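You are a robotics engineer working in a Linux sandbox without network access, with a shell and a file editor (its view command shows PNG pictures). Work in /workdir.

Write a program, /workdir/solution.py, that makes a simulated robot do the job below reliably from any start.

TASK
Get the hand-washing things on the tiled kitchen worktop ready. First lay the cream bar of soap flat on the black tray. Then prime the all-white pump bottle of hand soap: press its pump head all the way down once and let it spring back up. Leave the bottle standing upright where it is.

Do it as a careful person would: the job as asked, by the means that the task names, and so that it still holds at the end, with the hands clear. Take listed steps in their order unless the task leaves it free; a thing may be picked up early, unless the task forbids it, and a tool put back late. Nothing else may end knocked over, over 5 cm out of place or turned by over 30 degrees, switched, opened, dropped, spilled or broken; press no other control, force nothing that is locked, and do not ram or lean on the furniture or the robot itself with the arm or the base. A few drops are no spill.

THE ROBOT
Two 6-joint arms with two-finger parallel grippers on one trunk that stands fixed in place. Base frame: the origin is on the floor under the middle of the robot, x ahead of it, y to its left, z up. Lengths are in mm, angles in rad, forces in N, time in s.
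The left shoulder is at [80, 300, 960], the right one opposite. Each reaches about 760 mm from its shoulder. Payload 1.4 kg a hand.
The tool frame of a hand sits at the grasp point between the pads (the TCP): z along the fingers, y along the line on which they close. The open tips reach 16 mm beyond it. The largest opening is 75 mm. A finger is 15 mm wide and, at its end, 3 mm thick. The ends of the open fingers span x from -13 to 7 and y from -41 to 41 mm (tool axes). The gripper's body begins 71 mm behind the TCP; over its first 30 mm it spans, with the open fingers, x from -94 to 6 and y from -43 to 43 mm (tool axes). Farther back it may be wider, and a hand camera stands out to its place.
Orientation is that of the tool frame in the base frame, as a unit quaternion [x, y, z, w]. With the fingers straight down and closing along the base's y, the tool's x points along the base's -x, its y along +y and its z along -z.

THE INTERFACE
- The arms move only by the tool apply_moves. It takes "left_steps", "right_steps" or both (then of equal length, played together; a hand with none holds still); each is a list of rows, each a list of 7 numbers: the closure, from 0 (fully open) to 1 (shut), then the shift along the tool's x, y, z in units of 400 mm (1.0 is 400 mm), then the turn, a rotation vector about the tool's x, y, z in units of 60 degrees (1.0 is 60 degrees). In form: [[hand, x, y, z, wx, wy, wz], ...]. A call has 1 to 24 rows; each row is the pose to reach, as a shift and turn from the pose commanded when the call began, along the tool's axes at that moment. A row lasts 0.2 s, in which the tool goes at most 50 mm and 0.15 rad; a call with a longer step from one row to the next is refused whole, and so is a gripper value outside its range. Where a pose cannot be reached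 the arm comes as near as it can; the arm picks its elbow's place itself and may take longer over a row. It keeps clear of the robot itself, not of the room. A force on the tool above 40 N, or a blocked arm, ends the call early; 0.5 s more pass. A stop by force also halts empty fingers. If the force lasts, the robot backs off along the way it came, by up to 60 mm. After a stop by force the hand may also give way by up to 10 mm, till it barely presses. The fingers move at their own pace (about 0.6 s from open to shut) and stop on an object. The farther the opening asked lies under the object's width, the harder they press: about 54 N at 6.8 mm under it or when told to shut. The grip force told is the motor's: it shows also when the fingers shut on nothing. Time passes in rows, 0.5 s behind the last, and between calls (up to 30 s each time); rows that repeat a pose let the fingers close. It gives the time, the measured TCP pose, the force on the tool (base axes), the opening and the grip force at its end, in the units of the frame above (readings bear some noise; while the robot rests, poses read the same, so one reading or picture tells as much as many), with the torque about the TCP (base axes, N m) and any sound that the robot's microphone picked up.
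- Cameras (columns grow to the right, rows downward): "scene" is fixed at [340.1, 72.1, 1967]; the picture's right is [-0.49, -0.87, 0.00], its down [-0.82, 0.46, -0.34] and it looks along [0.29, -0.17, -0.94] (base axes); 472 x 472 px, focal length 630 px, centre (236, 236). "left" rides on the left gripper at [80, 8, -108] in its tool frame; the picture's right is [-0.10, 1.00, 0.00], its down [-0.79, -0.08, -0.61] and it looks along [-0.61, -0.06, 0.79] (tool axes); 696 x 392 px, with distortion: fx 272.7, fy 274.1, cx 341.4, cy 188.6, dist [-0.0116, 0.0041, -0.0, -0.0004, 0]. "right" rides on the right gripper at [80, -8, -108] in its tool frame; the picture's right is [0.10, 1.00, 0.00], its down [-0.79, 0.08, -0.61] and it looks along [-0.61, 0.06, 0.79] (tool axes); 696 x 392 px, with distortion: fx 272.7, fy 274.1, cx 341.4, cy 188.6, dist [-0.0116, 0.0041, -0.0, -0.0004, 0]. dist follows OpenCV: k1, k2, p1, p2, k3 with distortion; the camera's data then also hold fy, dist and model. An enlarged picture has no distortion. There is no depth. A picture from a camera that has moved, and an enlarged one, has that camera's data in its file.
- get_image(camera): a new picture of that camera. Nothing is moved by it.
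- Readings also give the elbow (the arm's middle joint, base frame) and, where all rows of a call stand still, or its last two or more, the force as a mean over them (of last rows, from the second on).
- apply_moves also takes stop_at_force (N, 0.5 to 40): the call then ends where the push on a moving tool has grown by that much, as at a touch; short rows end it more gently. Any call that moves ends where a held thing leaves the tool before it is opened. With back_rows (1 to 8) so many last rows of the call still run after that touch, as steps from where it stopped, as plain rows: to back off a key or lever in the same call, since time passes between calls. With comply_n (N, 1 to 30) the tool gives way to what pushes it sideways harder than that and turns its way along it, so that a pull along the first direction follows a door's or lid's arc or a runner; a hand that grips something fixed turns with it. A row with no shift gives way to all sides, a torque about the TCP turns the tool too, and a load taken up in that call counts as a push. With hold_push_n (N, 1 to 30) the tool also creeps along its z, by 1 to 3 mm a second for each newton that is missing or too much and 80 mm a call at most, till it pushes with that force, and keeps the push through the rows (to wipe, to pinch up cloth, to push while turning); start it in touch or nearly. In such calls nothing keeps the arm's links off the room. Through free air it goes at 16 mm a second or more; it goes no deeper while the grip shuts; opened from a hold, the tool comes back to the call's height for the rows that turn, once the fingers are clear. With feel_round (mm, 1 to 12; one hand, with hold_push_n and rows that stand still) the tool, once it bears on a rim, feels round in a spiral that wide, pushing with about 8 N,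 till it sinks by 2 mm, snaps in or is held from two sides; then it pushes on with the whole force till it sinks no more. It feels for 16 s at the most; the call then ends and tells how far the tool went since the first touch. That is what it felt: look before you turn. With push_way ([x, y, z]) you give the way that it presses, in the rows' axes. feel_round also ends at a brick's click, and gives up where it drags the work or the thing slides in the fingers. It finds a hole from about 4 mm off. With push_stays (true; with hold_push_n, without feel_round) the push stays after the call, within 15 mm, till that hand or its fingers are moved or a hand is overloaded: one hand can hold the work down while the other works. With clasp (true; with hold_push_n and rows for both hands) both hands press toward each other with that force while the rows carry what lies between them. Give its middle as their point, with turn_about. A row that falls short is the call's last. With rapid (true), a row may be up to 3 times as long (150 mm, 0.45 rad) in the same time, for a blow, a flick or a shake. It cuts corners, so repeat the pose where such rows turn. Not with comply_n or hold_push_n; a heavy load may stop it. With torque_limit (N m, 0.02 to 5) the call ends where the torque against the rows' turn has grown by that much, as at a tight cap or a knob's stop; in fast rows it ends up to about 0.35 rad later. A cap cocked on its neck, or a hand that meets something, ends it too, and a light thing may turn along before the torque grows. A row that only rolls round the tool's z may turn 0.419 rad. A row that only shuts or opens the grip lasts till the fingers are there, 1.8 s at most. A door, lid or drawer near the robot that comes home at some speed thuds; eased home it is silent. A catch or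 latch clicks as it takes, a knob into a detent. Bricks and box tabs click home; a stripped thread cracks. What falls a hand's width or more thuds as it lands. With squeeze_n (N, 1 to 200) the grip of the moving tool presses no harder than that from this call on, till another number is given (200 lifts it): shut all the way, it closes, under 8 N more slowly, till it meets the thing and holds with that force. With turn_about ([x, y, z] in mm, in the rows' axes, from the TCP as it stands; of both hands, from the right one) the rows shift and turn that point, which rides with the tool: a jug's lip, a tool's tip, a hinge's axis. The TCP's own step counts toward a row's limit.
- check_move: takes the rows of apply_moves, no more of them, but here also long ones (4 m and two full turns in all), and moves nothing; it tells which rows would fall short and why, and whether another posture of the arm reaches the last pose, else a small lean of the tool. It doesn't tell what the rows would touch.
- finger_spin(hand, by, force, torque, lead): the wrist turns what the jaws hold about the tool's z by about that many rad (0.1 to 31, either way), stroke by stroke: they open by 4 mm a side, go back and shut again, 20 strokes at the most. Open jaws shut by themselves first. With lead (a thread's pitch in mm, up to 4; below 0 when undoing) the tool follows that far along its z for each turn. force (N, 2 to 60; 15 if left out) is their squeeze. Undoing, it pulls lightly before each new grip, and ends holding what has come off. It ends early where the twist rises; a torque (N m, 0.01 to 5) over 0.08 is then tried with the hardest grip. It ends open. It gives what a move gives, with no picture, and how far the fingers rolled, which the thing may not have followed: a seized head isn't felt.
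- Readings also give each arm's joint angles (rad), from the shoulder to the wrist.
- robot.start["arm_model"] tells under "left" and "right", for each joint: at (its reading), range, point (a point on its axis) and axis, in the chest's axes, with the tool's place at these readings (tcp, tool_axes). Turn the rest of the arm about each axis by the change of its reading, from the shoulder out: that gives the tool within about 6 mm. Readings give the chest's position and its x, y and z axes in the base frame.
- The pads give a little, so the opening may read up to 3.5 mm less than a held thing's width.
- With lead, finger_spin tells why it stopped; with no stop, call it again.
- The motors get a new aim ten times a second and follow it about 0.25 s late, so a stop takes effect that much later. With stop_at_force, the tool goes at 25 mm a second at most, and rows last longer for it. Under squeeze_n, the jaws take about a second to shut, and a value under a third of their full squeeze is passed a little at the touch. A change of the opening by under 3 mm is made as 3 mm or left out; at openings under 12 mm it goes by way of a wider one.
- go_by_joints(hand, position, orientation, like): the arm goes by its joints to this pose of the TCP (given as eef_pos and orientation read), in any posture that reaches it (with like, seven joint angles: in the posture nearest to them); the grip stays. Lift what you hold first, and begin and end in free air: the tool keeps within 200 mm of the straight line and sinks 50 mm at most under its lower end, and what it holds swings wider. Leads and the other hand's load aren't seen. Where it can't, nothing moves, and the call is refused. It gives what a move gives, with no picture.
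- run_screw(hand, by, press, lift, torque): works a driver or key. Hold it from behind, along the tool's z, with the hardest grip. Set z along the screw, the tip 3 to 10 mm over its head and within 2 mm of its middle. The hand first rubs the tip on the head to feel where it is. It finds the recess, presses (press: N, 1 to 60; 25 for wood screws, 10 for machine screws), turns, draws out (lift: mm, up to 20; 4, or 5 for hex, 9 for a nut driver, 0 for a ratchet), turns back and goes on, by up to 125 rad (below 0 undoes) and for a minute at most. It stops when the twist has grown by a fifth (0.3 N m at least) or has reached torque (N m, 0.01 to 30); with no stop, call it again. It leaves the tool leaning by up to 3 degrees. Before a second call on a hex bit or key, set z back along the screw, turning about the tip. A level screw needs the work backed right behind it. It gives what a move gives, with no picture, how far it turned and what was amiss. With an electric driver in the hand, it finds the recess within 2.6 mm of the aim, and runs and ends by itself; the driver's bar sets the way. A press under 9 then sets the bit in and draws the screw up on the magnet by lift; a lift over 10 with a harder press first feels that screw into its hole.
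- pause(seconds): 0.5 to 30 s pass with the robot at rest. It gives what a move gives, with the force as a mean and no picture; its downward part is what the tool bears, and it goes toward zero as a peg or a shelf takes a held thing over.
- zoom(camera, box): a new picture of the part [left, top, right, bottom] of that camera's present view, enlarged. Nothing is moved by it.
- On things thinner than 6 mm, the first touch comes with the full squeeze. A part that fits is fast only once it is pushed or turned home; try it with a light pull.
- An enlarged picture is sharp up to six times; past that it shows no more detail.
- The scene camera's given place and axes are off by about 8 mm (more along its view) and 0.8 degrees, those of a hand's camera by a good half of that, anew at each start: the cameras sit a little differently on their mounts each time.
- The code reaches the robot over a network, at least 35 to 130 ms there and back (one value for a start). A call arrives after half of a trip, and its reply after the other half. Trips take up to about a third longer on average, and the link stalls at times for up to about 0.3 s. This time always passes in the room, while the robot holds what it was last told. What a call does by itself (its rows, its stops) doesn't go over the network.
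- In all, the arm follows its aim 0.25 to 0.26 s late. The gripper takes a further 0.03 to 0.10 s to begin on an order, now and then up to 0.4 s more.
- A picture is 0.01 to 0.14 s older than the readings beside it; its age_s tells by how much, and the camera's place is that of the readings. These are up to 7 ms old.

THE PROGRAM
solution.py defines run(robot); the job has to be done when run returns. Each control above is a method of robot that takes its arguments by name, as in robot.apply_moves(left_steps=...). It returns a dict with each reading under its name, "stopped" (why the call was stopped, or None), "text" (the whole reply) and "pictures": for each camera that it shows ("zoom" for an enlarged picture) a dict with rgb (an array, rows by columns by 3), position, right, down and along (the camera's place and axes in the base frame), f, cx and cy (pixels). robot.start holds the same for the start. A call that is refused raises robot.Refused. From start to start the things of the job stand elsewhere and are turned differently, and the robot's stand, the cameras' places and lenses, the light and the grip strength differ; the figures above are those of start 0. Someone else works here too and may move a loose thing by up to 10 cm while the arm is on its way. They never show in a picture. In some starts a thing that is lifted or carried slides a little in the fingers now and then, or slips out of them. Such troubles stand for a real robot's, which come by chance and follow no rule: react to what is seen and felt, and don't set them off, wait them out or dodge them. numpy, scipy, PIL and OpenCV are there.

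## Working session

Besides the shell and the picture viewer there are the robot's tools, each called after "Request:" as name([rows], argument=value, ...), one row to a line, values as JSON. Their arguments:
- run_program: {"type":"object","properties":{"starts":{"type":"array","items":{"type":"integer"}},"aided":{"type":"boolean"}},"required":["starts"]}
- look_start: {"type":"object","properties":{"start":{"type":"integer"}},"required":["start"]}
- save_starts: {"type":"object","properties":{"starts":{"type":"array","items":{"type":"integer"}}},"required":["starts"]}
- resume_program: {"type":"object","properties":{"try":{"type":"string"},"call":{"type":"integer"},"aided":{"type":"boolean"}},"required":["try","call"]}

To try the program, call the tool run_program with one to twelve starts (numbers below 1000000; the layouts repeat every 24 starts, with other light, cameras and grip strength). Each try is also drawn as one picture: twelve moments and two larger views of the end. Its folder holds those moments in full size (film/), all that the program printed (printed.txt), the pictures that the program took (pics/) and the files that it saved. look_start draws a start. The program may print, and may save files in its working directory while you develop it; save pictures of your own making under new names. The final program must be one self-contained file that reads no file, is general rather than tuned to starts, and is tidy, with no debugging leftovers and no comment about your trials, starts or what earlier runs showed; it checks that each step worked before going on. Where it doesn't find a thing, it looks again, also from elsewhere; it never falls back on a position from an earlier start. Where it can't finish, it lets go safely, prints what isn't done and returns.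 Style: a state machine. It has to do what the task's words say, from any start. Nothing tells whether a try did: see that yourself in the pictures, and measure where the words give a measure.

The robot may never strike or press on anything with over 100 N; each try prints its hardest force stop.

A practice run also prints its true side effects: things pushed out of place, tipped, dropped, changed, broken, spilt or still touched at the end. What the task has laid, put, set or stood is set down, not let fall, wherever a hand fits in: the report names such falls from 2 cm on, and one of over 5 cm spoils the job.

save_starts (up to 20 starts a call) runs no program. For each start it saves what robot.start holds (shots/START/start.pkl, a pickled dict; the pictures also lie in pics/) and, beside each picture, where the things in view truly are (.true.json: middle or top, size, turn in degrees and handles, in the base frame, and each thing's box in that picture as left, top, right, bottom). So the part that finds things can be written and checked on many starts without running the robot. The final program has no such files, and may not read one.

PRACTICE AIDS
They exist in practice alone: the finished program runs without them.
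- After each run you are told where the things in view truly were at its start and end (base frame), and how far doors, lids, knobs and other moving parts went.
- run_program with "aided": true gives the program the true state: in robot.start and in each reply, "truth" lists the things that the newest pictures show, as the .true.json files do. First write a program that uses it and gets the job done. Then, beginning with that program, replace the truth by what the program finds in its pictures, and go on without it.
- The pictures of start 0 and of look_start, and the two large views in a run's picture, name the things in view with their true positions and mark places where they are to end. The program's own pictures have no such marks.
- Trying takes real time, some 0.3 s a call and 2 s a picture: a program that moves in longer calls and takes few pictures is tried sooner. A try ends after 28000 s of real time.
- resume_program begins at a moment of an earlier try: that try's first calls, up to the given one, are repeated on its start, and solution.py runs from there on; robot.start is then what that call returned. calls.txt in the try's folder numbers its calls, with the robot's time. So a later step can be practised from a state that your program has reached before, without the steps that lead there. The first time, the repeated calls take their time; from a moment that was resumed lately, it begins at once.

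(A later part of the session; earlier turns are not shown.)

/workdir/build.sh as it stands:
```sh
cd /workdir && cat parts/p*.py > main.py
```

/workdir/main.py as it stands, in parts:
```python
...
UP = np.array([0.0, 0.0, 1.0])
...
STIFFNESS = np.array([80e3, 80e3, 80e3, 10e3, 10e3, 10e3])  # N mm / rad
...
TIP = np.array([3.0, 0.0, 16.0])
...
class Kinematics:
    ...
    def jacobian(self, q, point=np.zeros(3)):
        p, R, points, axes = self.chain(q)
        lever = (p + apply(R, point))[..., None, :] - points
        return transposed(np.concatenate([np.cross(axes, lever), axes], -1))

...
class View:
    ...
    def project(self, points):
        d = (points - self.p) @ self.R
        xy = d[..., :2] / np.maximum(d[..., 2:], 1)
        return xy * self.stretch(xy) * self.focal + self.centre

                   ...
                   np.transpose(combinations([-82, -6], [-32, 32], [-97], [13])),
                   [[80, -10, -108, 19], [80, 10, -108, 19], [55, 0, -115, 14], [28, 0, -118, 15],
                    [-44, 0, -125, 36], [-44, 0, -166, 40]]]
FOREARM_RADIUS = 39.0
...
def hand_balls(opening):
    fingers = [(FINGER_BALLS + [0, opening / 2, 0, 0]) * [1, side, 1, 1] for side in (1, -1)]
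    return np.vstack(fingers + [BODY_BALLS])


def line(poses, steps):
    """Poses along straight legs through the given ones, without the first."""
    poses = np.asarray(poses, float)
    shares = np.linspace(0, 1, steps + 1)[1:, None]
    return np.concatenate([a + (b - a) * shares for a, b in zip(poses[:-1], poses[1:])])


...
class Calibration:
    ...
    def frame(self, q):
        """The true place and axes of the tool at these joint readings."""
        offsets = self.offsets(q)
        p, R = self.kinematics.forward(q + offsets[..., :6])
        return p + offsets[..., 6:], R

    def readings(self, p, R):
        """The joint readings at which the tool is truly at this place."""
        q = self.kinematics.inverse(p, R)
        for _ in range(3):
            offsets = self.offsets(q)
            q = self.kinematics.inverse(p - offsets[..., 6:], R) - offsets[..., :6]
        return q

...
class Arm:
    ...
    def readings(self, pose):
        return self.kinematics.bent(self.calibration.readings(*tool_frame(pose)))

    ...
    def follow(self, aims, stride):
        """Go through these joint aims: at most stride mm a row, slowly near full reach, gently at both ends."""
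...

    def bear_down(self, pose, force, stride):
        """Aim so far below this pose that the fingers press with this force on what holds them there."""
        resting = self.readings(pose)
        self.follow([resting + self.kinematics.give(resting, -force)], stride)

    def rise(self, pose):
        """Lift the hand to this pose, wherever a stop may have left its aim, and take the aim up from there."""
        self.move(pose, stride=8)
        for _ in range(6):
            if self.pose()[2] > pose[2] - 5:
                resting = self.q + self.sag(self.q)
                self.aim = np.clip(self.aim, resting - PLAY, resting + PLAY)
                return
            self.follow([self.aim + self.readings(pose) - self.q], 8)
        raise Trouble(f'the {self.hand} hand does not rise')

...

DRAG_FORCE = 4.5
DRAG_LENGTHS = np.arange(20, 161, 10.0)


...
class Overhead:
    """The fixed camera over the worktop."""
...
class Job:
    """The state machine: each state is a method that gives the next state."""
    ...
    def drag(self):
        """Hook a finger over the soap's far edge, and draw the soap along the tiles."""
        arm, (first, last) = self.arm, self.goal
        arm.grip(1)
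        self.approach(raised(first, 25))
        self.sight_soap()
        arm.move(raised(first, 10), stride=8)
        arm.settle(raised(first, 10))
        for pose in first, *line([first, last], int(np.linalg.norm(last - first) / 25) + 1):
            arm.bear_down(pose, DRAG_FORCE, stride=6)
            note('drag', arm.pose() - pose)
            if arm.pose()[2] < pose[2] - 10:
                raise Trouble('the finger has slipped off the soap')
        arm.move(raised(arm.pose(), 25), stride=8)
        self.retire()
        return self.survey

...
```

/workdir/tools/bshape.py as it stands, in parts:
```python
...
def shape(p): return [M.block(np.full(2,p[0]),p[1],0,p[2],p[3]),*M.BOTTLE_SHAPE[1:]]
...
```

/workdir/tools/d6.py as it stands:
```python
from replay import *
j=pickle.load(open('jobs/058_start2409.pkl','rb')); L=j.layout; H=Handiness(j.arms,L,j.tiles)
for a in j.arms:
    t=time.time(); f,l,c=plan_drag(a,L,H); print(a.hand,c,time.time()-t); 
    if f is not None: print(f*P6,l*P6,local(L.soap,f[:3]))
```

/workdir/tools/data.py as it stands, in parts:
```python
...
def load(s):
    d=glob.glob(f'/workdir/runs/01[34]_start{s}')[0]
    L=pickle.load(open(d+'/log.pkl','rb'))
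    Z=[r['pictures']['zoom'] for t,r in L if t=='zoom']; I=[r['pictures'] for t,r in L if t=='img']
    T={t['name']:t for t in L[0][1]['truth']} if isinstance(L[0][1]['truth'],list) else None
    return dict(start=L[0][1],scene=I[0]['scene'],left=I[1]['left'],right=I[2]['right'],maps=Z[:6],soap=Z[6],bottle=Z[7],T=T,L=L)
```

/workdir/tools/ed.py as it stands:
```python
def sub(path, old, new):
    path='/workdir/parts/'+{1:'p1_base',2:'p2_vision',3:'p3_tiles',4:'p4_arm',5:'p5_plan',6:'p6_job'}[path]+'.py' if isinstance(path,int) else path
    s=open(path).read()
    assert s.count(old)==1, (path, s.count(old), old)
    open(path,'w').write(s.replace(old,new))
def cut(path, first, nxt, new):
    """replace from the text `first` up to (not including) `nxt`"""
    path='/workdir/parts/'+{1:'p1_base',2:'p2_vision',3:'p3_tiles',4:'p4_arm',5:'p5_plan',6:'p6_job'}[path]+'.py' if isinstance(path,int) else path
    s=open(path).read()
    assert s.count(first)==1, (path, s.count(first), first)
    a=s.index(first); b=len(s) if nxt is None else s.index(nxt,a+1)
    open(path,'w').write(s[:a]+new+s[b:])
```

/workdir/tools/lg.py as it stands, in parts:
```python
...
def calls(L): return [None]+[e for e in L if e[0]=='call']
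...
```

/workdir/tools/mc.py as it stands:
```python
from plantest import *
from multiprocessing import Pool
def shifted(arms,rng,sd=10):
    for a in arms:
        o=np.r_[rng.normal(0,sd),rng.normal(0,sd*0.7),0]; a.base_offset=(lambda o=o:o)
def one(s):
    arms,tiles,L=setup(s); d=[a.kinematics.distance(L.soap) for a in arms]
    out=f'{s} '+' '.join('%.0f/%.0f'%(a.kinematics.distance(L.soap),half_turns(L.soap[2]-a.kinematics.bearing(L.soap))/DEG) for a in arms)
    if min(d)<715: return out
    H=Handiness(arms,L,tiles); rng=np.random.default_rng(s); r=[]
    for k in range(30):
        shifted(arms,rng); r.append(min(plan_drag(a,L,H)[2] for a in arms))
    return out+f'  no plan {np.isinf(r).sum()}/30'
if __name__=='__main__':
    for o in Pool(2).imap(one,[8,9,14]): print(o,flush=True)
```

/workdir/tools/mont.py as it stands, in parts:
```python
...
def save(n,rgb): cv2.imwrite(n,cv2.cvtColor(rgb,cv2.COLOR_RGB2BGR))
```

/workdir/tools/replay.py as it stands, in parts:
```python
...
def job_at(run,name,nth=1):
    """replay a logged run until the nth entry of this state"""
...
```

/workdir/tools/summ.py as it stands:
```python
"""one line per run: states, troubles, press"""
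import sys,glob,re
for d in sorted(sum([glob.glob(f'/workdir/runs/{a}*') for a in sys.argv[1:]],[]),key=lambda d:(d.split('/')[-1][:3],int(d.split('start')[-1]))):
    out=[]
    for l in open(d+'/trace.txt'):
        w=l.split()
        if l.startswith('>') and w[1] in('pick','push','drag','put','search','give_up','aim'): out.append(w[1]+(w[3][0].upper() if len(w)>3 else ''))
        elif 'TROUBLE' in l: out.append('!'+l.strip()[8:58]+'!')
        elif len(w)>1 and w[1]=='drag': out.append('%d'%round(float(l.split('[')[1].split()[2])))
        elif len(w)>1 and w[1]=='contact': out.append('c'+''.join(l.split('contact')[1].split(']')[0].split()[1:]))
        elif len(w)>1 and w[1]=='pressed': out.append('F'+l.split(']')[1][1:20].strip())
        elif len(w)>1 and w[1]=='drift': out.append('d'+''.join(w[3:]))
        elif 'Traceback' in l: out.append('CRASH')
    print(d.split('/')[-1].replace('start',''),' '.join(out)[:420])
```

Request:
run_program(starts=[2409,2433,2457,2412,2413,2414,2415,2416], aided=true)

```text
start 2409: the program ran to its end; ended at 293 s after 229 calls; force stops 0; side effects: none; picture: runs/059_start2409/film.png
truly, at the start (base frame, mm): bar of soap middle [769.0, -13.0, 892.0], turned -118.0 degrees; hand soap pump middle [645.0, -206.0, 1050.0], slid to -0.0 (shut 0.0, open 13.0); left burner knob middle [507.0, -430.0, 780.0], turned to -0.0 degrees (shut 0.0, open 150.0); rear burner knob middle [507.0, -430.0, 700.0], turned to -0.0 degrees (shut 0.0, open 150.0); lacquer tray middle [644.0, -248.0, 889.0], turned 88.0 degrees; hand soap bottle middle [645.0, -198.0, 957.0], turned -1.0 degrees; chopstick drawer middle [702.0, -61.0, 767.0], slid to 0.0 (shut 0.0, open 400.0); right sink cupboard door middle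 [523.0, 448.0, 505.0], turned to 0.0 degrees (shut 0.0, open 100.0); fish grill drawer middle [602.0, -655.0, 704.0], slid to 0.0 (shut 0.0, open 320.0)
truly, at the end (base frame, mm): bar of soap middle [614.0, -310.0, 897.0], turned -158.0 degrees; tea tray top [644.0, -248.0, 885.0], turned 89.0 degrees; hand soap pump middle [638.0, -211.0, 1050.0], slid to -0.0 (shut 0.0, open 13.0); left burner knob middle [507.0, -430.0, 780.0], turned to -0.0 degrees (shut 0.0, open 150.0); hand soap bottle middle [638.0, -203.0, 957.0], turned 3.0 degrees; lacquer tray middle [644.0, -248.0, 889.0], turned 89.0 degrees; rear burner knob middle [507.0, -430.0, 700.0], turned to -0.0 degrees (shut 0.0, open 150.0)
truly, parts that move: hand soap pump slides from 0 (shut) to 13 (open) mm: -0 at the start, -0 to 1.3 on the way, -0 at the end; left burner knob turns from 0 (shut) to 150 (open) degrees: -0 at the start, -0 to -0 on the way, -0 at the end; rear burner knob turns from 0 (shut) to 150 (open) degrees: -0 at the start, -0 to -0 on the way, -0 at the end; chopstick drawer slides from 0 (shut) to 400 (open) mm: 0 at the start, 0 to 0 on the way, 0 at the end; right sink cupboard door turns from 0 (shut) to 100 (open) degrees: 0 at the start, 0 to 0 on the way, 0 at the end; fish grill drawer slides from 0 (shut) to 320 (open) mm: 0 at the start, 0 to 0 on the way, 0 at the end
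drag: the finger has slipped off the soap
drag: the finger has slipped off the soap

start 2433: the program ran to its end; ended at 500 s after 360 calls; force stops 0; side effects: none; picture: runs/059_start2433/film.png
truly, at the start (base frame, mm): bar of soap middle [769.0, -13.0, 892.0], turned -118.0 degrees; hand soap pump middle [645.0, -206.0, 1050.0], slid to -0.0 (shut 0.0, open 13.0); left burner knob middle [507.0, -430.0, 780.0], turned to 0.0 degrees (shut 0.0, open 150.0); rear burner knob middle [507.0, -430.0, 700.0], turned to 0.0 degrees (shut 0.0, open 150.0); lacquer tray middle [644.0, -248.0, 889.0], turned 88.0 degrees; hand soap bottle middle [645.0, -198.0, 957.0], turned -1.0 degrees; chopstick drawer middle [702.0, -61.0, 767.0], slid to 0.0 (shut 0.0, open 400.0); right sink cupboard door middle [523.0, 448.0, 505.0], turned to 0.0 degrees (shut 0.0, open 100.0); fish grill drawer middle [602.0, -655.0, 704.0], slid to 0.0 (shut 0.0, open 320.0)
truly, at the end (base frame, mm): bar of soap middle [624.0, -296.0, 897.0], turned -169.0 degrees; tea tray top [644.0, -248.0, 885.0], turned 89.0 degrees; hand soap pump middle [645.0, -206.0, 1050.0], slid to -0.0 (shut 0.0, open 13.0); left burner knob middle [507.0, -430.0, 780.0], turned to 0.0 degrees (shut 0.0, open 150.0); lacquer tray middle [644.0, -248.0, 889.0], turned 89.0 degrees; hand soap bottle middle [645.0, -198.0, 957.0], turned -1.0 degrees; rear burner knob middle [507.0, -430.0, 700.0], turned to 0.0 degrees (shut 0.0, open 150.0)
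truly, parts that move: hand soap pump slides from 0 (shut) to 13 (open) mm: -0 at the start, -0 to 2.8 on the way, -0 at the end; left burner knob turns from 0 (shut) to 150 (open) degrees: 0 at the start, 0 to 0 on the way, 0 at the end; rear burner knob turns from 0 (shut) to 150 (open) degrees: 0 at the start, 0 to 0 on the way, 0 at the end; chopstick drawer slides from 0 (shut) to 400 (open) mm: 0 at the start, 0 to 0 on the way, 0 at the end; right sink cupboard door turns from 0 (shut) to 100 (open) degrees: 0 at the start, 0 to 0 on the way, 0 at the end; fish grill drawer slides from 0 (shut) to 320 (open) mm: 0 at the start, 0 to 0 on the way, 0 at the end
drag: the finger has slipped off the soap
drag: the finger has slipped off the soap
drag: the finger has slipped off the soap
drag: the finger has slipped off the soap
drag: the finger has slipped off the soap
drag: the finger has slipped off the soap

start 2457: the program ran to its end; ended at 271 s after 215 calls; force stops 0; side effects: none; picture: runs/059_start2457/film.png
truly, at the start (base frame, mm): bar of soap middle [769.0, -13.0, 892.0], turned -118.0 degrees; tea tray top [644.0, -248.0, 885.0], turned 88.0 degrees; hand soap pump middle [645.0, -206.0, 1050.0], slid to -0.0 (shut 0.0, open 13.0); left burner knob middle [507.0, -430.0, 780.0], turned to 0.0 degrees (shut 0.0, open 150.0); lacquer tray middle [644.0, -248.0, 889.0], turned 88.0 degrees; rear burner knob middle [507.0, -430.0, 700.0], turned to 0.0 degrees (shut 0.0, open 150.0); hand soap bottle middle [645.0, -198.0, 957.0], turned -1.0 degrees; chopstick drawer middle [702.0, -61.0, 767.0], slid to 0.0 (shut 0.0, open 400.0); right sink cupboard door middle [523.0, 448.0, 505.0], turned to 0.0 degrees (shut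 0.0, open 100.0)
truly, at the end (base frame, mm): bar of soap middle [618.0, -291.0, 897.0], turned -179.0 degrees; tea tray top [643.0, -248.0, 885.0], turned 89.0 degrees; hand soap pump middle [641.0, -209.0, 1050.0], slid to -0.0 (shut 0.0, open 13.0); left burner knob middle [507.0, -430.0, 780.0], turned to 0.0 degrees (shut 0.0, open 150.0); hand soap bottle middle [641.0, -200.0, 957.0], turned -1.0 degrees; lacquer tray middle [643.0, -248.0, 889.0], turned 89.0 degrees; rear burner knob middle [507.0, -430.0, 700.0], turned to 0.0 degrees (shut 0.0, open 150.0)
truly, parts that move: hand soap pump slides from 0 (shut) to 13 (open) mm: -0 at the start, -0 to 1.9 on the way, -0 at the end; left burner knob turns from 0 (shut) to 150 (open) degrees: 0 at the start, 0 to 0 on the way, 0 at the end; rear burner knob turns from 0 (shut) to 150 (open) degrees: 0 at the start, 0 to 0 on the way, 0 at the end; chopstick drawer slides from 0 (shut) to 400 (open) mm: 0 at the start, 0 to 0 on the way, 0 at the end; right sink cupboard door turns from 0 (shut) to 100 (open) degrees: 0 at the start, 0 to 0 on the way, 0 at the end; fish grill drawer slides from 0 (shut) to 320 (open) mm: 0 at the start, 0 to 0 on the way, 0 at the end
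drag: the finger has slipped off the soap

start 2412: the program ran to its end; ended at 196 s after 156 calls; force stops 0; side effects: none; picture: runs/059_start2412/film.png
truly, at the start (base frame, mm): bar of soap middle [632.0, 170.0, 892.0], turned 79.0 degrees; tea tray top [685.0, -177.0, 885.0], turned 114.0 degrees; hand soap pump middle [668.0, -139.0, 1050.0], slid to -0.0 (shut 0.0, open 13.0); left burner knob middle [507.0, -430.0, 780.0], turned to -0.0 degrees (shut 0.0, open 150.0); rear burner knob middle [507.0, -430.0, 700.0], turned to -0.0 degrees (shut 0.0, open 150.0); lacquer tray middle [685.0, -177.0, 889.0], turned 114.0 degrees; hand soap bottle middle [665.0, -131.0, 957.0], turned 24.0 degrees; chopstick drawer middle [702.0, -61.0, 767.0], slid to 0.0 (shut 0.0, open 400.0); right sink cupboard door middle [523.0, 448.0, 505.0], turned to 0.0 degrees (shut 0.0, open 100.0); fish grill drawer middle [602.0, -655.0, 704.0], slid to 0.0 (shut 0.0, open 320.0)
truly, at the end (base frame, mm): bar of soap middle [682.0, -228.0, 897.0], turned 37.0 degrees; tea tray top [685.0, -177.0, 885.0], turned 114.0 degrees; hand soap pump middle [668.0, -139.0, 1050.0], slid to -0.0 (shut 0.0, open 13.0); left burner knob middle [507.0, -430.0, 780.0], turned to -0.0 degrees (shut 0.0, open 150.0); rear burner knob middle [507.0, -430.0, 700.0], turned to -0.0 degrees (shut 0.0, open 150.0); hand soap bottle middle [665.0, -131.0, 957.0], turned 24.0 degrees; lacquer tray middle [685.0, -177.0, 889.0], turned 114.0 degrees
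truly, parts that move: hand soap pump slides from 0 (shut) to 13 (open) mm: -0 at the start, -0 to 2.5 on the way, -0 at the end; left burner knob turns from 0 (shut) to 150 (open) degrees: -0 at the start, -0 to -0 on the way, -0 at the end; rear burner knob turns from 0 (shut) to 150 (open) degrees: -0 at the start, -0 to -0 on the way, -0 at the end; chopstick drawer slides from 0 (shut) to 400 (open) mm: 0 at the start, 0 to 0 on the way, 0 at the end; right sink cupboard door turns from 0 (shut) to 100 (open) degrees: 0 at the start, 0 to 0 on the way, 0 at the end; fish grill drawer slides from 0 (shut) to 320 (open) mm: 0 at the start, 0 to 0 on the way, 0 at the end

start 2413: the program ran to its end; ended at 184 s after 143 calls; force stops 0; side effects: none; picture: runs/059_start2413/film.png
truly, at the start (base frame, mm): bar of soap middle [658.0, 71.0, 892.0], turned 37.0 degrees; tea tray top [687.0, -121.0, 885.0], turned -180.0 degrees; hand soap pump middle [645.0, -121.0, 1050.0], slid to -0.0 (shut 0.0, open 13.0); left burner knob middle [507.0, -430.0, 780.0], turned to 0.0 degrees (shut 0.0, open 150.0); rear burner knob middle [507.0, -430.0, 700.0], turned to -0.0 degrees (shut 0.0, open 150.0); hand soap bottle middle [637.0, -121.0, 957.0], turned 90.0 degrees; lacquer tray middle [687.0, -121.0, 889.0], turned -180.0 degrees; chopstick drawer middle [702.0, -61.0, 767.0], slid to 0.0 (shut 0.0, open 400.0); right sink cupboard door middle [523.0, 448.0, 505.0], turned to 0.0 degrees (shut 0.0, open 100.0); fish grill drawer middle [602.0, -655.0, 704.0], slid to 0.0 (shut 0.0, open 320.0)
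truly, at the end (base frame, mm): bar of soap middle [602.0, -67.0, 897.0], turned -2.0 degrees; tea tray top [687.0, -121.0, 885.0], turned -180.0 degrees; hand soap pump middle [645.0, -121.0, 1050.0], slid to -0.0 (shut 0.0, open 13.0); left burner knob middle [507.0, -430.0, 780.0], turned to 0.0 degrees (shut 0.0, open 150.0); rear burner knob middle [507.0, -430.0, 700.0], turned to -0.0 degrees (shut 0.0, open 150.0); hand soap bottle middle [637.0, -121.0, 957.0], turned 90.0 degrees; lacquer tray middle [687.0, -121.0, 889.0], turned -180.0 degrees
truly, parts that move: hand soap pump slides from 0 (shut) to 13 (open) mm: -0 at the start, -0 to 2 on the way, -0 at the end; left burner knob turns from 0 (shut) to 150 (open) degrees: 0 at the start, 0 to 0 on the way, 0 at the end; rear burner knob turns from 0 (shut) to 150 (open) degrees: -0 at the start, -0 to -0 on the way, -0 at the end; chopstick drawer slides from 0 (shut) to 400 (open) mm: 0 at the start, 0 to 0 on the way, 0 at the end; right sink cupboard door turns from 0 (shut) to 100 (open) degrees: 0 at the start, 0 to 0 on the way, 0 at the end; fish grill drawer slides from 0 (shut) to 320 (open) mm: 0 at the start, 0 to 0 on the way, 0 at the end

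start 2414: the program ran to its end; ended at 182 s after 144 calls; force stops 0; side effects: none; picture: runs/059_start2414/film.png
truly, at the start (base frame, mm): bar of soap middle [765.0, 109.0, 892.0], turned -111.0 degrees; tea tray top [699.0, -100.0, 885.0], turned -10.0 degrees; hand soap pump middle [740.0, -107.0, 1050.0], slid to -0.0 (shut 0.0, open 13.0); rear burner knob middle [507.0, -430.0, 700.0], turned to 0.0 degrees (shut 0.0, open 150.0); lacquer tray middle [699.0, -100.0, 889.0], turned -10.0 degrees; chopstick drawer middle [702.0, -61.0, 767.0], slid to 0.0 (shut 0.0, open 400.0); hand soap bottle middle [748.0, -108.0, 957.0], turned -100.0 degrees; right sink cupboard door middle [523.0, 448.0, 505.0], turned to 0.0 degrees (shut 0.0, open 100.0); fish grill drawer middle [602.0, -655.0, 704.0], slid to 0.0 (shut 0.0, open 320.0)
truly, at the end (base frame, mm): bar of soap middle [644.0, -36.0, 897.0], turned 175.0 degrees; tea tray top [699.0, -100.0, 885.0], turned -10.0 degrees; hand soap pump middle [740.0, -107.0, 1050.0], slid to -0.0 (shut 0.0, open 13.0); left burner knob middle [507.0, -430.0, 780.0], turned to 0.0 degrees (shut 0.0, open 150.0); rear burner knob middle [507.0, -430.0, 700.0], turned to 0.0 degrees (shut 0.0, open 150.0); lacquer tray middle [699.0, -100.0, 889.0], turned -10.0 degrees
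truly, parts that move: hand soap pump slides from 0 (shut) to 13 (open) mm: -0 at the start, -0 to 1.2 on the way, -0 at the end; rear burner knob turns from 0 (shut) to 150 (open) degrees: 0 at the start, 0 to 0 on the way, 0 at the end; chopstick drawer slides from 0 (shut) to 400 (open) mm: 0 at the start, 0 to 0 on the way, 0 at the end; right sink cupboard door turns from 0 (shut) to 100 (open) degrees: 0 at the start, 0 to 0 on the way, 0 at the end; fish grill drawer slides from 0 (shut) to 320 (open) mm: 0 at the start, 0 to 0 on the way, 0 at the end; left burner knob turns from 0 (shut) to 150 (open) degrees: 0 at the start, 0 to 0 on the way, 0 at the end

start 2415: the program ran to its end; ended at 213 s after 167 calls; force stops 0; side effects: none; picture: runs/059_start2415/film.png
truly, at the start (base frame, mm): bar of soap middle [587.0, 75.0, 892.0], turned 114.0 degrees; tea tray top [742.0, -166.0, 885.0], turned 110.0 degrees; hand soap pump middle [728.0, -127.0, 1050.0], slid to -0.0 (shut 0.0, open 13.0); left burner knob middle [507.0, -480.0, 780.0], turned to -0.0 degrees (shut 0.0, open 150.0); rear burner knob middle [507.0, -480.0, 700.0], turned to 0.0 degrees (shut 0.0, open 150.0); lacquer tray middle [742.0, -166.0, 889.0], turned 110.0 degrees; chopstick drawer middle [702.0, -111.0, 767.0], slid to 0.0 (shut 0.0, open 400.0); hand soap bottle middle [725.0, -119.0, 957.0], turned 20.0 degrees; right sink cupboard door middle [523.0, 398.0, 505.0], turned to 0.0 degrees (shut 0.0, open 100.0)
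truly, at the end (base frame, mm): bar of soap middle [733.0, -219.0, 897.0], turned -164.0 degrees; tea tray top [742.0, -166.0, 885.0], turned 110.0 degrees; hand soap pump middle [728.0, -127.0, 1050.0], slid to -0.0 (shut 0.0, open 13.0); left burner knob middle [507.0, -480.0, 780.0], turned to -0.0 degrees (shut 0.0, open 150.0); rear burner knob middle [507.0, -480.0, 700.0], turned to 0.0 degrees (shut 0.0, open 150.0); hand soap bottle middle [725.0, -119.0, 957.0], turned 20.0 degrees; lacquer tray middle [742.0, -166.0, 889.0], turned 110.0 degrees
truly, parts that move: hand soap pump slides from 0 (shut) to 13 (open) mm: -0 at the start, -0 to 2.1 on the way, -0 at the end; left burner knob turns from 0 (shut) to 150 (open) degrees: -0 at the start, -0 to -0 on the way, -0 at the end; rear burner knob turns from 0 (shut) to 150 (open) degrees: 0 at the start, 0 to 0 on the way, 0 at the end; chopstick drawer slides from 0 (shut) to 400 (open) mm: 0 at the start, 0 to 0 on the way, 0 at the end; right sink cupboard door turns from 0 (shut) to 100 (open) degrees: 0 at the start, 0 to 0 on the way, 0 at the end
pick: the soap has been moved

start 2416: the program ran to its end; ended at 191 s after 157 calls; force stops 0; side effects: none; picture: runs/059_start2416/film.png
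truly, at the start (base frame, mm): bar of soap middle [623.0, 64.0, 892.0], turned 139.0 degrees; tea tray top [739.0, -241.0, 885.0], turned 87.0 degrees; hand soap pump middle [741.0, -199.0, 1050.0], slid to -0.0 (shut 0.0, open 13.0); left burner knob middle [507.0, -430.0, 780.0], turned to -0.0 degrees (shut 0.0, open 150.0); rear burner knob middle [507.0, -430.0, 700.0], turned to 0.0 degrees (shut 0.0, open 150.0); lacquer tray middle [739.0, -241.0, 889.0], turned 87.0 degrees; hand soap bottle middle [742.0, -191.0, 957.0], turned -3.0 degrees; chopstick drawer middle [702.0, -61.0, 767.0], slid to 0.0 (shut 0.0, open 400.0); right sink cupboard door middle [523.0, 448.0, 505.0], turned to 0.0 degrees (shut 0.0, open 100.0); fish grill drawer middle [602.0, -655.0, 704.0], slid to 0.0 (shut 0.0, open 320.0)
truly, at the end (base frame, mm): bar of soap middle [700.0, -325.0, 897.0], turned 177.0 degrees; tea tray top [739.0, -241.0, 885.0], turned 87.0 degrees; hand soap pump middle [741.0, -199.0, 1050.0], slid to -0.0 (shut 0.0, open 13.0); left burner knob middle [507.0, -430.0, 780.0], turned to -0.0 degrees (shut 0.0, open 150.0); rear burner knob middle [507.0, -430.0, 700.0], turned to 0.0 degrees (shut 0.0, open 150.0); lacquer tray middle [739.0, -241.0, 889.0], turned 87.0 degrees; hand soap bottle middle [742.0, -191.0, 957.0], turned -3.0 degrees
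truly, parts that move: hand soap pump slides from 0 (shut) to 13 (open) mm: -0 at the start, -0 to 1.4 on the way, -0 at the end; left burner knob turns from 0 (shut) to 150 (open) degrees: -0 at the start, -0 to -0 on the way, -0 at the end; rear burner knob turns from 0 (shut) to 150 (open) degrees: 0 at the start, 0 to 0 on the way, 0 at the end; chopstick drawer slides from 0 (shut) to 400 (open) mm: 0 at the start, 0 to 0 on the way, 0 at the end; right sink cupboard door turns from 0 (shut) to 100 (open) degrees: 0 at the start, 0 to 0 on the way, 0 at the end; fish grill drawer slides from 0 (shut) to 320 (open) mm: 0 at the start, 0 to 0 on the way, 0 at the end
pick: the soap has been moved
```

```bash
cd /workdir && python3 tools/summ.py 059; cat > tools/moved.py <<'E'
import pickle,sys,numpy as np
sys.path[:0]=['/workdir']
import main
for run in sys.argv[1:]:
    log=pickle.load(open(f'/workdir/runs/{run}/log.pkl','rb')); last={}; n=0; st=''
    for e in log:
        if e[0]=='state': st=e[1]
        if e[0]=='call':
            n+=1
            for t in e[3].get('truth') or []:
                if t['name'] in('hand soap bottle','lacquer tray'):
                    c=np.r_[t['centre'],t['yaw']]
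                    if t['name'] in last and np.abs(c-last[t['name']][0]).max()>1.5: print(run,st,last[t['name']][1],'->',n,t['name'],last[t['name']][0],c)
                    last[t['name']]=(c,n)
E
python3 tools/moved.py 059_start2409 059_start2457 059_start2433; for r in 2409 2457 2433; do echo == $r; grep -E '^> drag|^ \[|soap \[.*tray' runs/059_start$r/trace.txt | sed 's/tray.*| true/true/' | cut -c1-100; done
```

```text
059_2409 dragR -3 -2 -2 -3 -16 !the finger has slipped off the soap! dragR -2 -2 0 -2 -7 -22 !the finger has slipped off the soap! dragR -1 0 -1 0 -1 -1 -1 pickR putR aim c0.2,-10.7 F24.22 None d0.4,-0.1]
059_2412 dragL 0 0 0 0 1 1 0 2 pickR putR aim c0.6,-14.7 F25.0 None d-0.7,-1.1]
059_2413 dragL 1 2 1 1 1 1 pickR putR aim c0.6,-13.1 F25.0 None d0.4,-2.2]
059_2414 dragL 0 0 0 -1 0 0 -2 0 pickR putR aim c1.7,-12.1 F20.85 None d-0.0,-0.1]
059_2415 pickL putL pickR !the soap has been moved! pickR putR aim c0.3,-13.2 F22.28 None d-0.2,0.6]
059_2416 pickL !the soap has been moved! pickL putL pickR putR aim c-0.5,-16.1 F21.56 None d-0.3,-0.4]
059_2433 dragR -1 -2 -8 -8 -8 -10 !the finger has slipped off the soap! dragR -3 -1 -7 -9 -9 -11 !the finger has slipped off the soap! dragR -3 -2 -17 !the finger has slipped off the soap! dragR -2 -2 -16 !the finger has slipped off the soap! dragR -3 -2 -16 !the finger has slipped off the soap! dragR -2 -2 -17 !the finger has slipped off the soap! dragR -2 -3 -4 -3 -4 -4 -3 -4 pickR putR aim c0.1,-12.4 F24.39 None d0.0,-2.1]
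059_2457 dragR -2 -3 -7 -8 -8 -8 -8 -18 !the finger has slipped off the soap! dragR -2 -1 -2 -2 -2 -1 -2 -1 pickR putR aim c1.2,-19.3 F24.97 None d0.2,-0.5]
059_start2409 drag 71 -> 72 hand soap bottle [ 645. -198.  957.   -1.] [ 640. -201.  957.    1.]
059_start2409 drag 72 -> 73 hand soap bottle [ 640. -201.  957.    1.] [ 638. -203.  957.    2.]
059_start2457 drag 115 -> 116 hand soap bottle [ 644. -198.  957.   -1.] [ 642. -200.  957.   -1.]
== 2409
   soap [774.9   7.7  63.1] true [ 769.  -13.  892. -118.    0.] [ 644. -248.  889.   88.    0.] [ 6
   soap [775.7   7.4  61.6] true [ 769.  -13.  892. -118.    0.] [ 644. -248.  889.   88.    0.] [ 6
> drag 55 right  [[782.  -15.2 905.4  23.2  76.  -84. ]
 [669.3  25.8 905.4  23.2  76.  -84. ]]
   soap [756.5  11.9  53.8] true [ 750.   -8.  892. -127.    0.] [ 644. -248.  889.   89.    0.] [ 6
> drag 88 right  [[774.3   5.7 904.1  29.1  72.  -84. ]
 [616.7  33.5 904.1  29.1  72.  -84. ]]
   soap [722.4  23.4  48.8] true [ 716.    3.  892. -132.    0.] [ 644. -248.  889.   89.    0.] [ 6
> drag 121 right  [[751.4   9.3 901.6   1.   66.   84. ]
 [603.7  35.3 901.6   1.   66.   84. ]]
   soap [584.9  44.   44.7] true [ 579.   24.  892. -134.    0.] [ 644. -248.  889.   89.    0.] [ 6
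   soap [ 619.6 -287.7   22.5] true [ 614. -310.  897. -158.    0.] [ 644. -248.  889.   89.    0.] 
   soap [ 619.6 -287.7   22.6] true [ 614. -310.  897. -158.    0.] [ 644. -248.  889.   89.    0.] 
== 2457
   soap [775.2 -19.2  62.6] true [ 769.  -13.  892. -118.    0.] [ 644. -248.  889.   88.    0.] [ 6
   soap [775.2 -19.1  62.5] true [ 769.  -13.  892. -118.    0.] [ 644. -248.  889.   88.    0.] [ 6
> drag 53 right  [[786.3 -51.7 904.7  -8.6  72.   84. ]
 [626.3 -51.7 904.7  -8.6  72.   84. ]]
   soap [761.5 -23.1  55. ] true [ 755.  -16.  892. -125.    0.] [ 643. -248.  889.   89.    0.] [ 6
> drag 94 right  [[781.1 -26.1 904.1  31.5  72.  -84. ]
 [623.6   1.7 904.1  31.5  72.  -84. ]]
   soap [654.   -8.   34.6] true [ 647.   -2.  892. -145.    0.] [ 643. -248.  889.   89.    0.] [ 6
   soap [ 626.8 -294.3    0.3] true [ 618. -291.  897. -179.    0.] [ 643. -248.  889.   89.    0.] 
   soap [ 626.8 -294.3    0.4] true [ 618. -291.  897. -179.    0.] [ 643. -248.  889.   89.    0.] 
== 2433
   soap [776.5   4.5  61.3] true [ 769.  -13.  892. -118.    0.] [ 644. -248.  889.   88.    0.] [ 6
   soap [776.5   4.5  61.3] true [ 769.  -13.  892. -118.    0.] [ 644. -248.  889.   88.    0.] [ 6
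> drag 55 right  [[787.2 -28.  904.7  -7.   72.   84. ]
 [629.6  -0.2 904.7  -7.   72.   84. ]]
   soap [774.9   4.6  60.5] true [ 767.  -13.  892. -119.    0.] [ 644. -248.  889.   89.    0.] [ 6
> drag 90 right  [[785.1 -27.9 904.7  -6.9  72.   84. ]
 [627.5  -0.2 904.7  -6.9  72.   84. ]]
   soap [772.5   4.5  60.1] true [ 765.  -13.  892. -120.    0.] [ 644. -248.  889.   89.    0.] [ 6
> drag 129 right  [[783.3 -26.7 904.2   3.1  68.   84. ]
 [623.3 -26.7 904.2   3.1  68.   84. ]]
   soap [772.2   4.4  59.9] true [ 765.  -13.  892. -120.    0.] [ 644. -248.  889.   89.    0.] [ 6
> drag 161 right  [[783.1 -26.2 904.2   8.1  68.   84. ]
 [623.1 -26.2 904.2   8.1  68.   84. ]]
   soap [771.4   4.3  58.9] true [ 764.  -13.  892. -121.    0.] [ 644. -248.  889.   89.    0.] [ 6
> drag 190 right  [[781.9 -26.3 904.2   8.2  68.   84. ]
 [621.9 -26.3 904.2   8.2  68.   84. ]]
   soap [770.5   3.9  58.9] true [ 763.  -14.  892. -121.    0.] [ 644. -248.  889.   89.    0.] [ 6
> drag 220 right  [[782.4 -24.6 904.2   3.2  68.   84. ]
 [622.4 -24.6 904.2   3.2  68.   84. ]]
   soap [768.8   3.7  58.4] true [ 762.  -14.  892. -121.    0.] [ 644. -248.  889.   89.    0.] [ 6
> drag 251 right  [[785.4 -23.8 904.1  -6.8  72.   84. ]
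 [625.4 -23.8 904.1  -6.8  72.   84. ]]
   soap [635.4   4.7  23.6] true [ 628.  -14.  892. -155.    0.] [ 644. -248.  889.   89.    0.] [ 6
   soap [ 629.4 -274.8   10.9] true [ 624. -296.  897. -169.    0.] [ 644. -248.  889.   89.    0.] 
   soap [ 629.4 -274.8   10.9] true [ 624. -296.  897. -169.    0.] [ 644. -248.  889.   89.    0.] 
```

```bash
cd /workdir/tools && sed -n '/> drag 55/,/> survey/p' ../runs/059_start2409/trace.txt | cut -c1-150 | tail -22; cat > d7.py <<'E'
from replay import *
from PIL import Image
run=sys.argv[1]
views=[]
f=Overhead.around
def around(s,p,r):
    v=f(s,p,r); v.rgb=s.robot.calls[s.robot.n-1][3]['pictures']['zoom']['rgb']; views.append((s.robot.n,v,r,[(a.hand,a.q.copy(),copy.deepcopy(a.calibration),a.opening) for a in J[0].arms])); return v
Overhead.around=around
J=[]; i=Job.__init__
def init(s,r): i(s,r); J.append(s)
Job.__init__=init
j=job_at(run,'recover')
pickle.dump((views[-4:],j.layout),open('views.pkl','wb'))
E
python3 d7.py 059_start2409 && cat > d8.py <<'E'
from replay import *
from PIL import Image
views,L=pickle.load(open('views.pkl','rb'))
n,v,r,arms=[w for w in views if w[2]==190][-1]; print(n,v.rgb.shape)
hand,q,c,op=arms[1]; p,R=c.frame(q); B=hand_balls(op)
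k=1000/v.rgb.shape[0]; im=cv2.resize(np.ascontiguousarray((255*(v.rgb/255.)**0.6).astype(np.uint8)),None,fx=k,fy=k,interpolation=cv2.INTER_CUBIC)
for b in B:
    P=p+R@b[:3]; u=(v.project(P)+.5)*k; cv2.circle(im,(int(u[0]),int(u[1])),int(b[3]*k*v.focal[0]/((P-v.p)@v.R[:,2])),(255,0,0),1)
Image.fromarray(im).save('/workdir/view/a.png')
E
python3 d8.py
```

```text
 [669.3  25.8 905.4  23.2  76.  -84. ]]
   grip 56 right 1 0.0
    59 watch [-0.1 -0.   0. ] 0.66 1.0
    59       [ 0.5 -0.1 88.2] 0.99 0.64
    61 watch [ 0.2 -0.  -0.2] 0.67 0.85
    61       [ 0.1 -0.3 90. ] 0.99 0.64
    63 watch [0. 0. 0.] 0.66 0.89
    63       [ 0.2 -0.3 -0.7] 0.99 0.64
   settle 64 [0.4 0.6 0.6] -> [ 0.4  0.6  0.6  0.1  0.1 -0.1] 0
    65 watch [0.1 0.2 0. ] 0.66 0.75
    65       [-0.1 -0.1 90.9] 0.99 0.64
   look 66 right True pose [783.9 -11.8 932.5  23.5  75.2 -84.2] moved [ 1.4  2.8  1.5  0.2 -0.8 -0.1] 1.8s
    67 soap [-0.1 -0.1 -1. ] 0.73 0.51
   settle 70 [ 0.2 -1.9  1.4] -> [ 0.2 -0.8  1.8  0.   0.3 -0.1] 2
    71 drag [-3.2  0.7 -3.4  0.1 -1.2  0.1]
    72 drag [ 3.8 -5.2 -2.1 -0.   0.2 -0.2]
    73 drag [ 5.7 -8.3 -2.2 -0.9 -0.1 -0.4]
    74 drag [ 5.1 -9.1 -2.7 -1.   0.2 -0.5]
    75 drag [  1.6  -6.5 -16.5  -0.   -2.1  -0.2]
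  TROUBLE the finger has slipped off the soap
> recover 75 right 
> survey 80  
65 (472, 472, 3)
```

View /workdir/view/a.png

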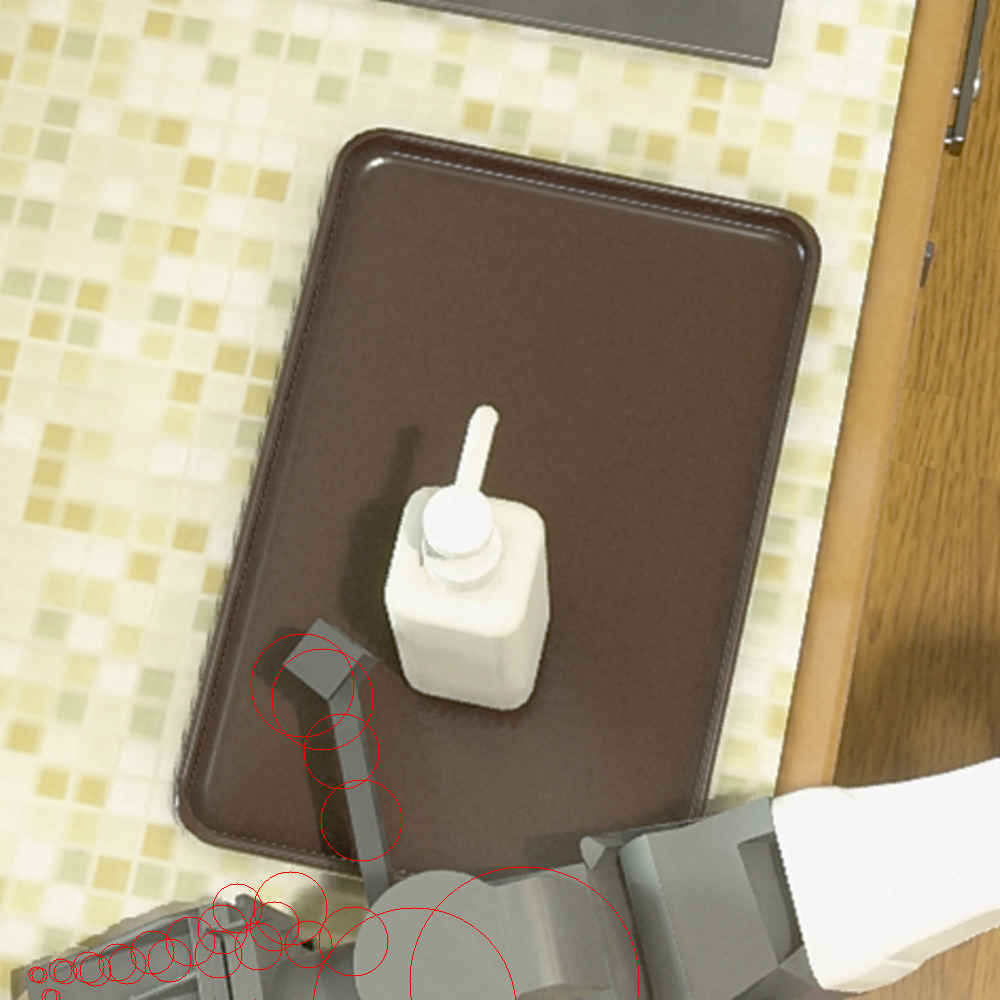

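```bash
cd /workdir/tools && cat > d9.py <<'E'
import glob,re,numpy as np,sys
rows=[]
num=lambda s: np.array([float(x) for x in re.findall(r'-?\d+\.?\d*',s)])
for f in sorted(sum([glob.glob(f'/workdir/runs/{a}*/trace.txt') for a in sys.argv[1:]],[])):
    L=open(f).read().split('\n')
    for i,l in enumerate(L):
        if l.startswith('> drag'):
            a=num(l.split('[[')[1]); b=num(L[i+1]); base=np.array([60,300 if 'left' in l else -300]); errs=[]
            for m in L[i+2:]:
                if m.startswith('>'): break
                if ' drag [' in m: errs.append(num(m.split('[')[1]))
            if len(errs)<3: continue
            d=(b-a)[:2]; d/=np.linalg.norm(d); r=a[:2]-base; R=np.linalg.norm(r); r/=R; t=np.array([-r[1],r[0]])
            E=np.array(errs[1:4]); ok=E[:,2]>-5
            if ok.sum()<2: continue
            e=E[ok,:2].mean(0); rows.append((d@t,e@t,e@r,R,errs[0][:2]@t,a[5],a[4],f.split('/')[3]))
for r in sorted(rows): print('%.2f lag %.1f radial %.1f R %.0f first %.1f roll %.0f tilt %.0f %s'%r)
E
python3 d9.py 04[5-9] 05
```

```text
-0.94 lag 8.5 radial -0.2 R 612 first 0.1 roll 84 tilt 70 059_start2412
-0.87 lag 11.9 radial 5.9 R 611 first 0.9 roll -84 tilt 54 045_start12
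-0.41 lag 7.4 radial 2.7 R 750 first 0.2 roll -84 tilt 66 045_start14
-0.40 lag 5.6 radial 1.9 R 772 first -0.7 roll 84 tilt 72 058_start2408
-0.36 lag 7.5 radial 5.9 R 669 first 0.2 roll -84 tilt 54 045_start20
-0.35 lag 5.7 radial 4.2 R 612 first 0.4 roll -84 tilt 58 045_start14
-0.34 lag 5.0 radial 2.8 R 735 first -1.5 roll -84 tilt 64 045_start8
-0.26 lag 2.4 radial 3.6 R 597 first -0.0 roll -84 tilt 60 045_start8
-0.23 lag 4.6 radial 2.6 R 758 first -0.3 roll -84 tilt 66 059_start2414
-0.23 lag 3.5 radial 3.2 R 724 first 0.2 roll -84 tilt 64 045_start23
-0.10 lag 1.7 radial 2.8 R 753 first 0.2 roll 84 tilt 66 055_start123
0.05 lag -1.0 radial 5.8 R 680 first -1.0 roll 84 tilt 60 058_start2408
0.35 lag -5.1 radial 3.0 R 768 first -0.2 roll 84 tilt 72 045_start9
0.36 lag -4.8 radial 1.8 R 776 first -0.2 roll 84 tilt 72 059_start2433
0.38 lag -5.6 radial 4.5 R 727 first -0.4 roll 84 tilt 60 045_start6
0.39 lag -6.2 radial 4.6 R 695 first -1.2 roll 84 tilt 60 058_start2411
0.46 lag -3.6 radial 4.2 R 661 first 0.2 roll -84 tilt 58 055_start1026
0.47 lag -5.8 radial 4.3 R 684 first 1.3 roll 84 tilt 58 059_start2413
0.47 lag -4.4 radial 4.2 R 664 first 0.3 roll -84 tilt 56 045_start13
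0.50 lag -5.4 radial 2.2 R 769 first 1.0 roll 84 tilt 72 045_start9
0.51 lag -7.4 radial 4.0 R 721 first -2.1 roll 84 tilt 60 058_start2406
0.51 lag -7.0 radial 2.3 R 771 first 2.8 roll -84 tilt 72 059_start2457
0.53 lag -7.6 radial 4.5 R 706 first -1.0 roll 84 tilt 58 057_start1134
0.53 lag -7.6 radial 5.0 R 706 first 0.2 roll 84 tilt 58 055_start1134
0.55 lag -8.2 radial 2.6 R 777 first -0.6 roll -84 tilt 72 059_start2409
0.56 lag -7.4 radial 3.5 R 757 first 1.7 roll 84 tilt 66 059_start2409
0.66 lag -8.8 radial 1.8 R 776 first 1.8 roll -84 tilt 76 059_start2409
0.67 lag -11.1 radial 1.3 R 774 first 0.0 roll 84 tilt 74 058_start2408
0.68 lag -11.3 radial 1.4 R 770 first 0.1 roll 84 tilt 72 058_start2408
```

```bash
cd /workdir/tools && python3 - <<'E'
from ed import *
sub(4,"""[[80, -10, -108, 19], [80, 10, -108, 19], [55, 0, -115, 14], [28, 0, -118, 15],
                    [-44, 0, -125, 36], [-44, 0, -166, 40]]]""","""[[80, -10, -108, 19], [80, 10, -108, 19], [87, -10, -124, 16], [87, 10, -124, 16],
                    [55, 0, -115, 14], [28, 0, -118, 15], [-44, 0, -125, 36], [-44, 0, -166, 40]]]""")
cut(4,"    def bear_down(","    def rise(",'''    def bear_down(self, pose, force, stride, pull=0.0):
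        """Aim so far past this pose that the fingers press down with this force, and pull with that level one."""
        resting = self.readings(pose)
        self.follow([resting + (pull - force * UP) @ self.kinematics.jacobian(resting, TIP)[:3] / STIFFNESS], stride)

''')
sub(5,"DRAG_FORCE = 4.5\n","DRAG_FORCE = 4.5\nDRAG_FRICTION = 1.3\n")
sub(6,"""        for pose in first, *line([first, last], int(np.linalg.norm(last - first) / 25) + 1):
            arm.bear_down(pose, DRAG_FORCE, stride=6)
""","""        arm.bear_down(first, DRAG_FORCE, stride=6)
        length = np.linalg.norm(last - first)
        for pose in np.linspace(first, last, int(length / 25) + 2):
            arm.bear_down(pose, DRAG_FORCE, stride=6, pull=DRAG_FRICTION * (last - first)[:3] / length)
""")
E
sh ../build.sh; python3 d6.py; timeout 500 python3 mc.py; python3 plantest.py | cut -c1-170
```

```text
left 267.340820369186 0.1182558536529541
[750.2 -19.  905.4 -52.3  76.   84. ] [760.5   9.2 905.4 -52.3  76.   84. ] [-35.3   9.9]
right 133.72618660858697 0.15034198760986328
[782.  -27.6 905.1  -6.8  72.   84. ] [624.4   0.1 905.1  -6.8  72.   84. ] [-27.8 -22.1]
8 721/-84 851/52  no plan 0/30
9 775/86 765/40  no plan 0/30
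14 730/84 815/39  no plan 0/30
0: placers r room 83 | l relay 3.4+0.5 [590.  10.  11.]| r tray 0.5+1.7 t42->42 z890 2.6s
1: placers r room 2 | l relay 0.0+0.6 [560.  60.  14.]| r tray 4.0+8.4 t48->52 z890 1.6s
2: placers r room 78 | r tray 9.4+1.2 t49->49 z890 1.1s
3: placers r room 67 | l relay 0.5+0.3 [580.  30.  13.]| r tray 0.5+0.8 t42->42 z890 3.1s
4: placers lr room 42 | r tray 8.3+0.7 t49->49 z890 2.0s
5: placers lr room 5 | l tray 4.0+1.9 t48->48 z890 2.3s
6: placers r room 46 | l drag t62 120mm 57->-21 | l relay 0.5+0.3 [570.  60.  25.]| r tray 4.0+5.1 t48->52 z890 11.0s
7: placers lr room 42 | l tray 4.0+4.2 t48->52 z890 1.1s
8: placers lr room 4 | l drag t66 160mm 251->78 | l drag t54 60mm 78->16 | l tray 3.3+3.1 t46->46 z890 7.2s
9: placers r room 56 | r drag t70 160mm 171->7 | r tray 4.9+1.5 t46->46 z890 1.6s
10: placers r room 113 | l drag t62 110mm 58->-21 | l relay 0.5+0.6 [580.  30.  13.]| r tray 0.5+1.9 t42->42 z890 3.9s
11: placers r room 115 | l relay 10.2+0.5 [590.  30.  23.]| r tray 0.5+0.9 t42->42 z890 2.8s
12: placers r room 7 | l drag t56 160mm 120->-24 | r tray 0.6+1.7 t42->42 z890 3.1s
13: placers lr room 54 | l drag t56 110mm 61->-35 | l tray 4.0+23.3 t48->52 z890 4.3s
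14: placers lr room 68 | l drag t66 160mm 216->64 | r drag t62 90mm 64->-17 | r tray 4.0+0.6 t42->42 z890 7.0s
15: placers r room 24 | l relay 0.5+0.2 [580.  30.  13.]| r tray 4.0+2.4 t48->48 z890 1.7s
16: placers r room 50 | l relay 0.5+0.4 [580.   0.   0.]| r tray 2.0+1.5 t46->46 z890 2.6s
17: placers r room 35 | l relay 3.1+0.4 [590.  10.  11.]| r tray 4.0+21.9 t48->52 z890 0.9s
18: placers r room 64 | l relay 7.3+0.1 [600. -70. -14.]| r tray 7.0+13.8 t49->53 z890 12.8s
19: placers r room 0 | l relay 5.5+10.9 [570. 130.  42.]| r tray 4.0+2.4 t48->48 z890 2.0s
20: placers lr room 18 | l drag t58 140mm 180->26 | r tray 8.3+0.8 t48->48 z890 5.1s
21: placers r room 67 | l relay 1.2+0.4 [570.  60.  25.]| r tray 4.0+4.4 t48->52 z890 5.8s
22: placers r room 48 | l relay 2.9+0.6 [580.  40.  23.]| r tray 4.0+16.0 t48->55 z895 1.3s
23: placers lr room 64 | r drag t64 110mm 60->-32 | r tray 0.5+0.7 t42->42 z890 7.0s
[664. 662. 660. 658. 652. 646. 640. 630. 620. 610. 596. 582. 568. 552. 536. 518. 496. 460. 416.]
```

```bash
cd /workdir && sh build.sh && cat solution.py && grep -n "DRAG_FRICTION\|def bear_down\|87, -10" main.py && ls runs | tail -4
```

```text
import sys
sys.path.insert(0,'/workdir')
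import dev
def run(robot):
    dev.run(robot)
702:                   [[80, -10, -108, 19], [80, 10, -108, 19], [87, -10, -124, 16], [87, 10, -124, 16],
880:    def bear_down(self, pose, force, stride, pull=0.0):
1223:DRAG_FRICTION = 1.3
1597:            arm.bear_down(pose, DRAG_FORCE, stride=6, pull=DRAG_FRICTION * (last - first)[:3] / length)
059_start2415
059_start2416
059_start2433
059_start2457
```

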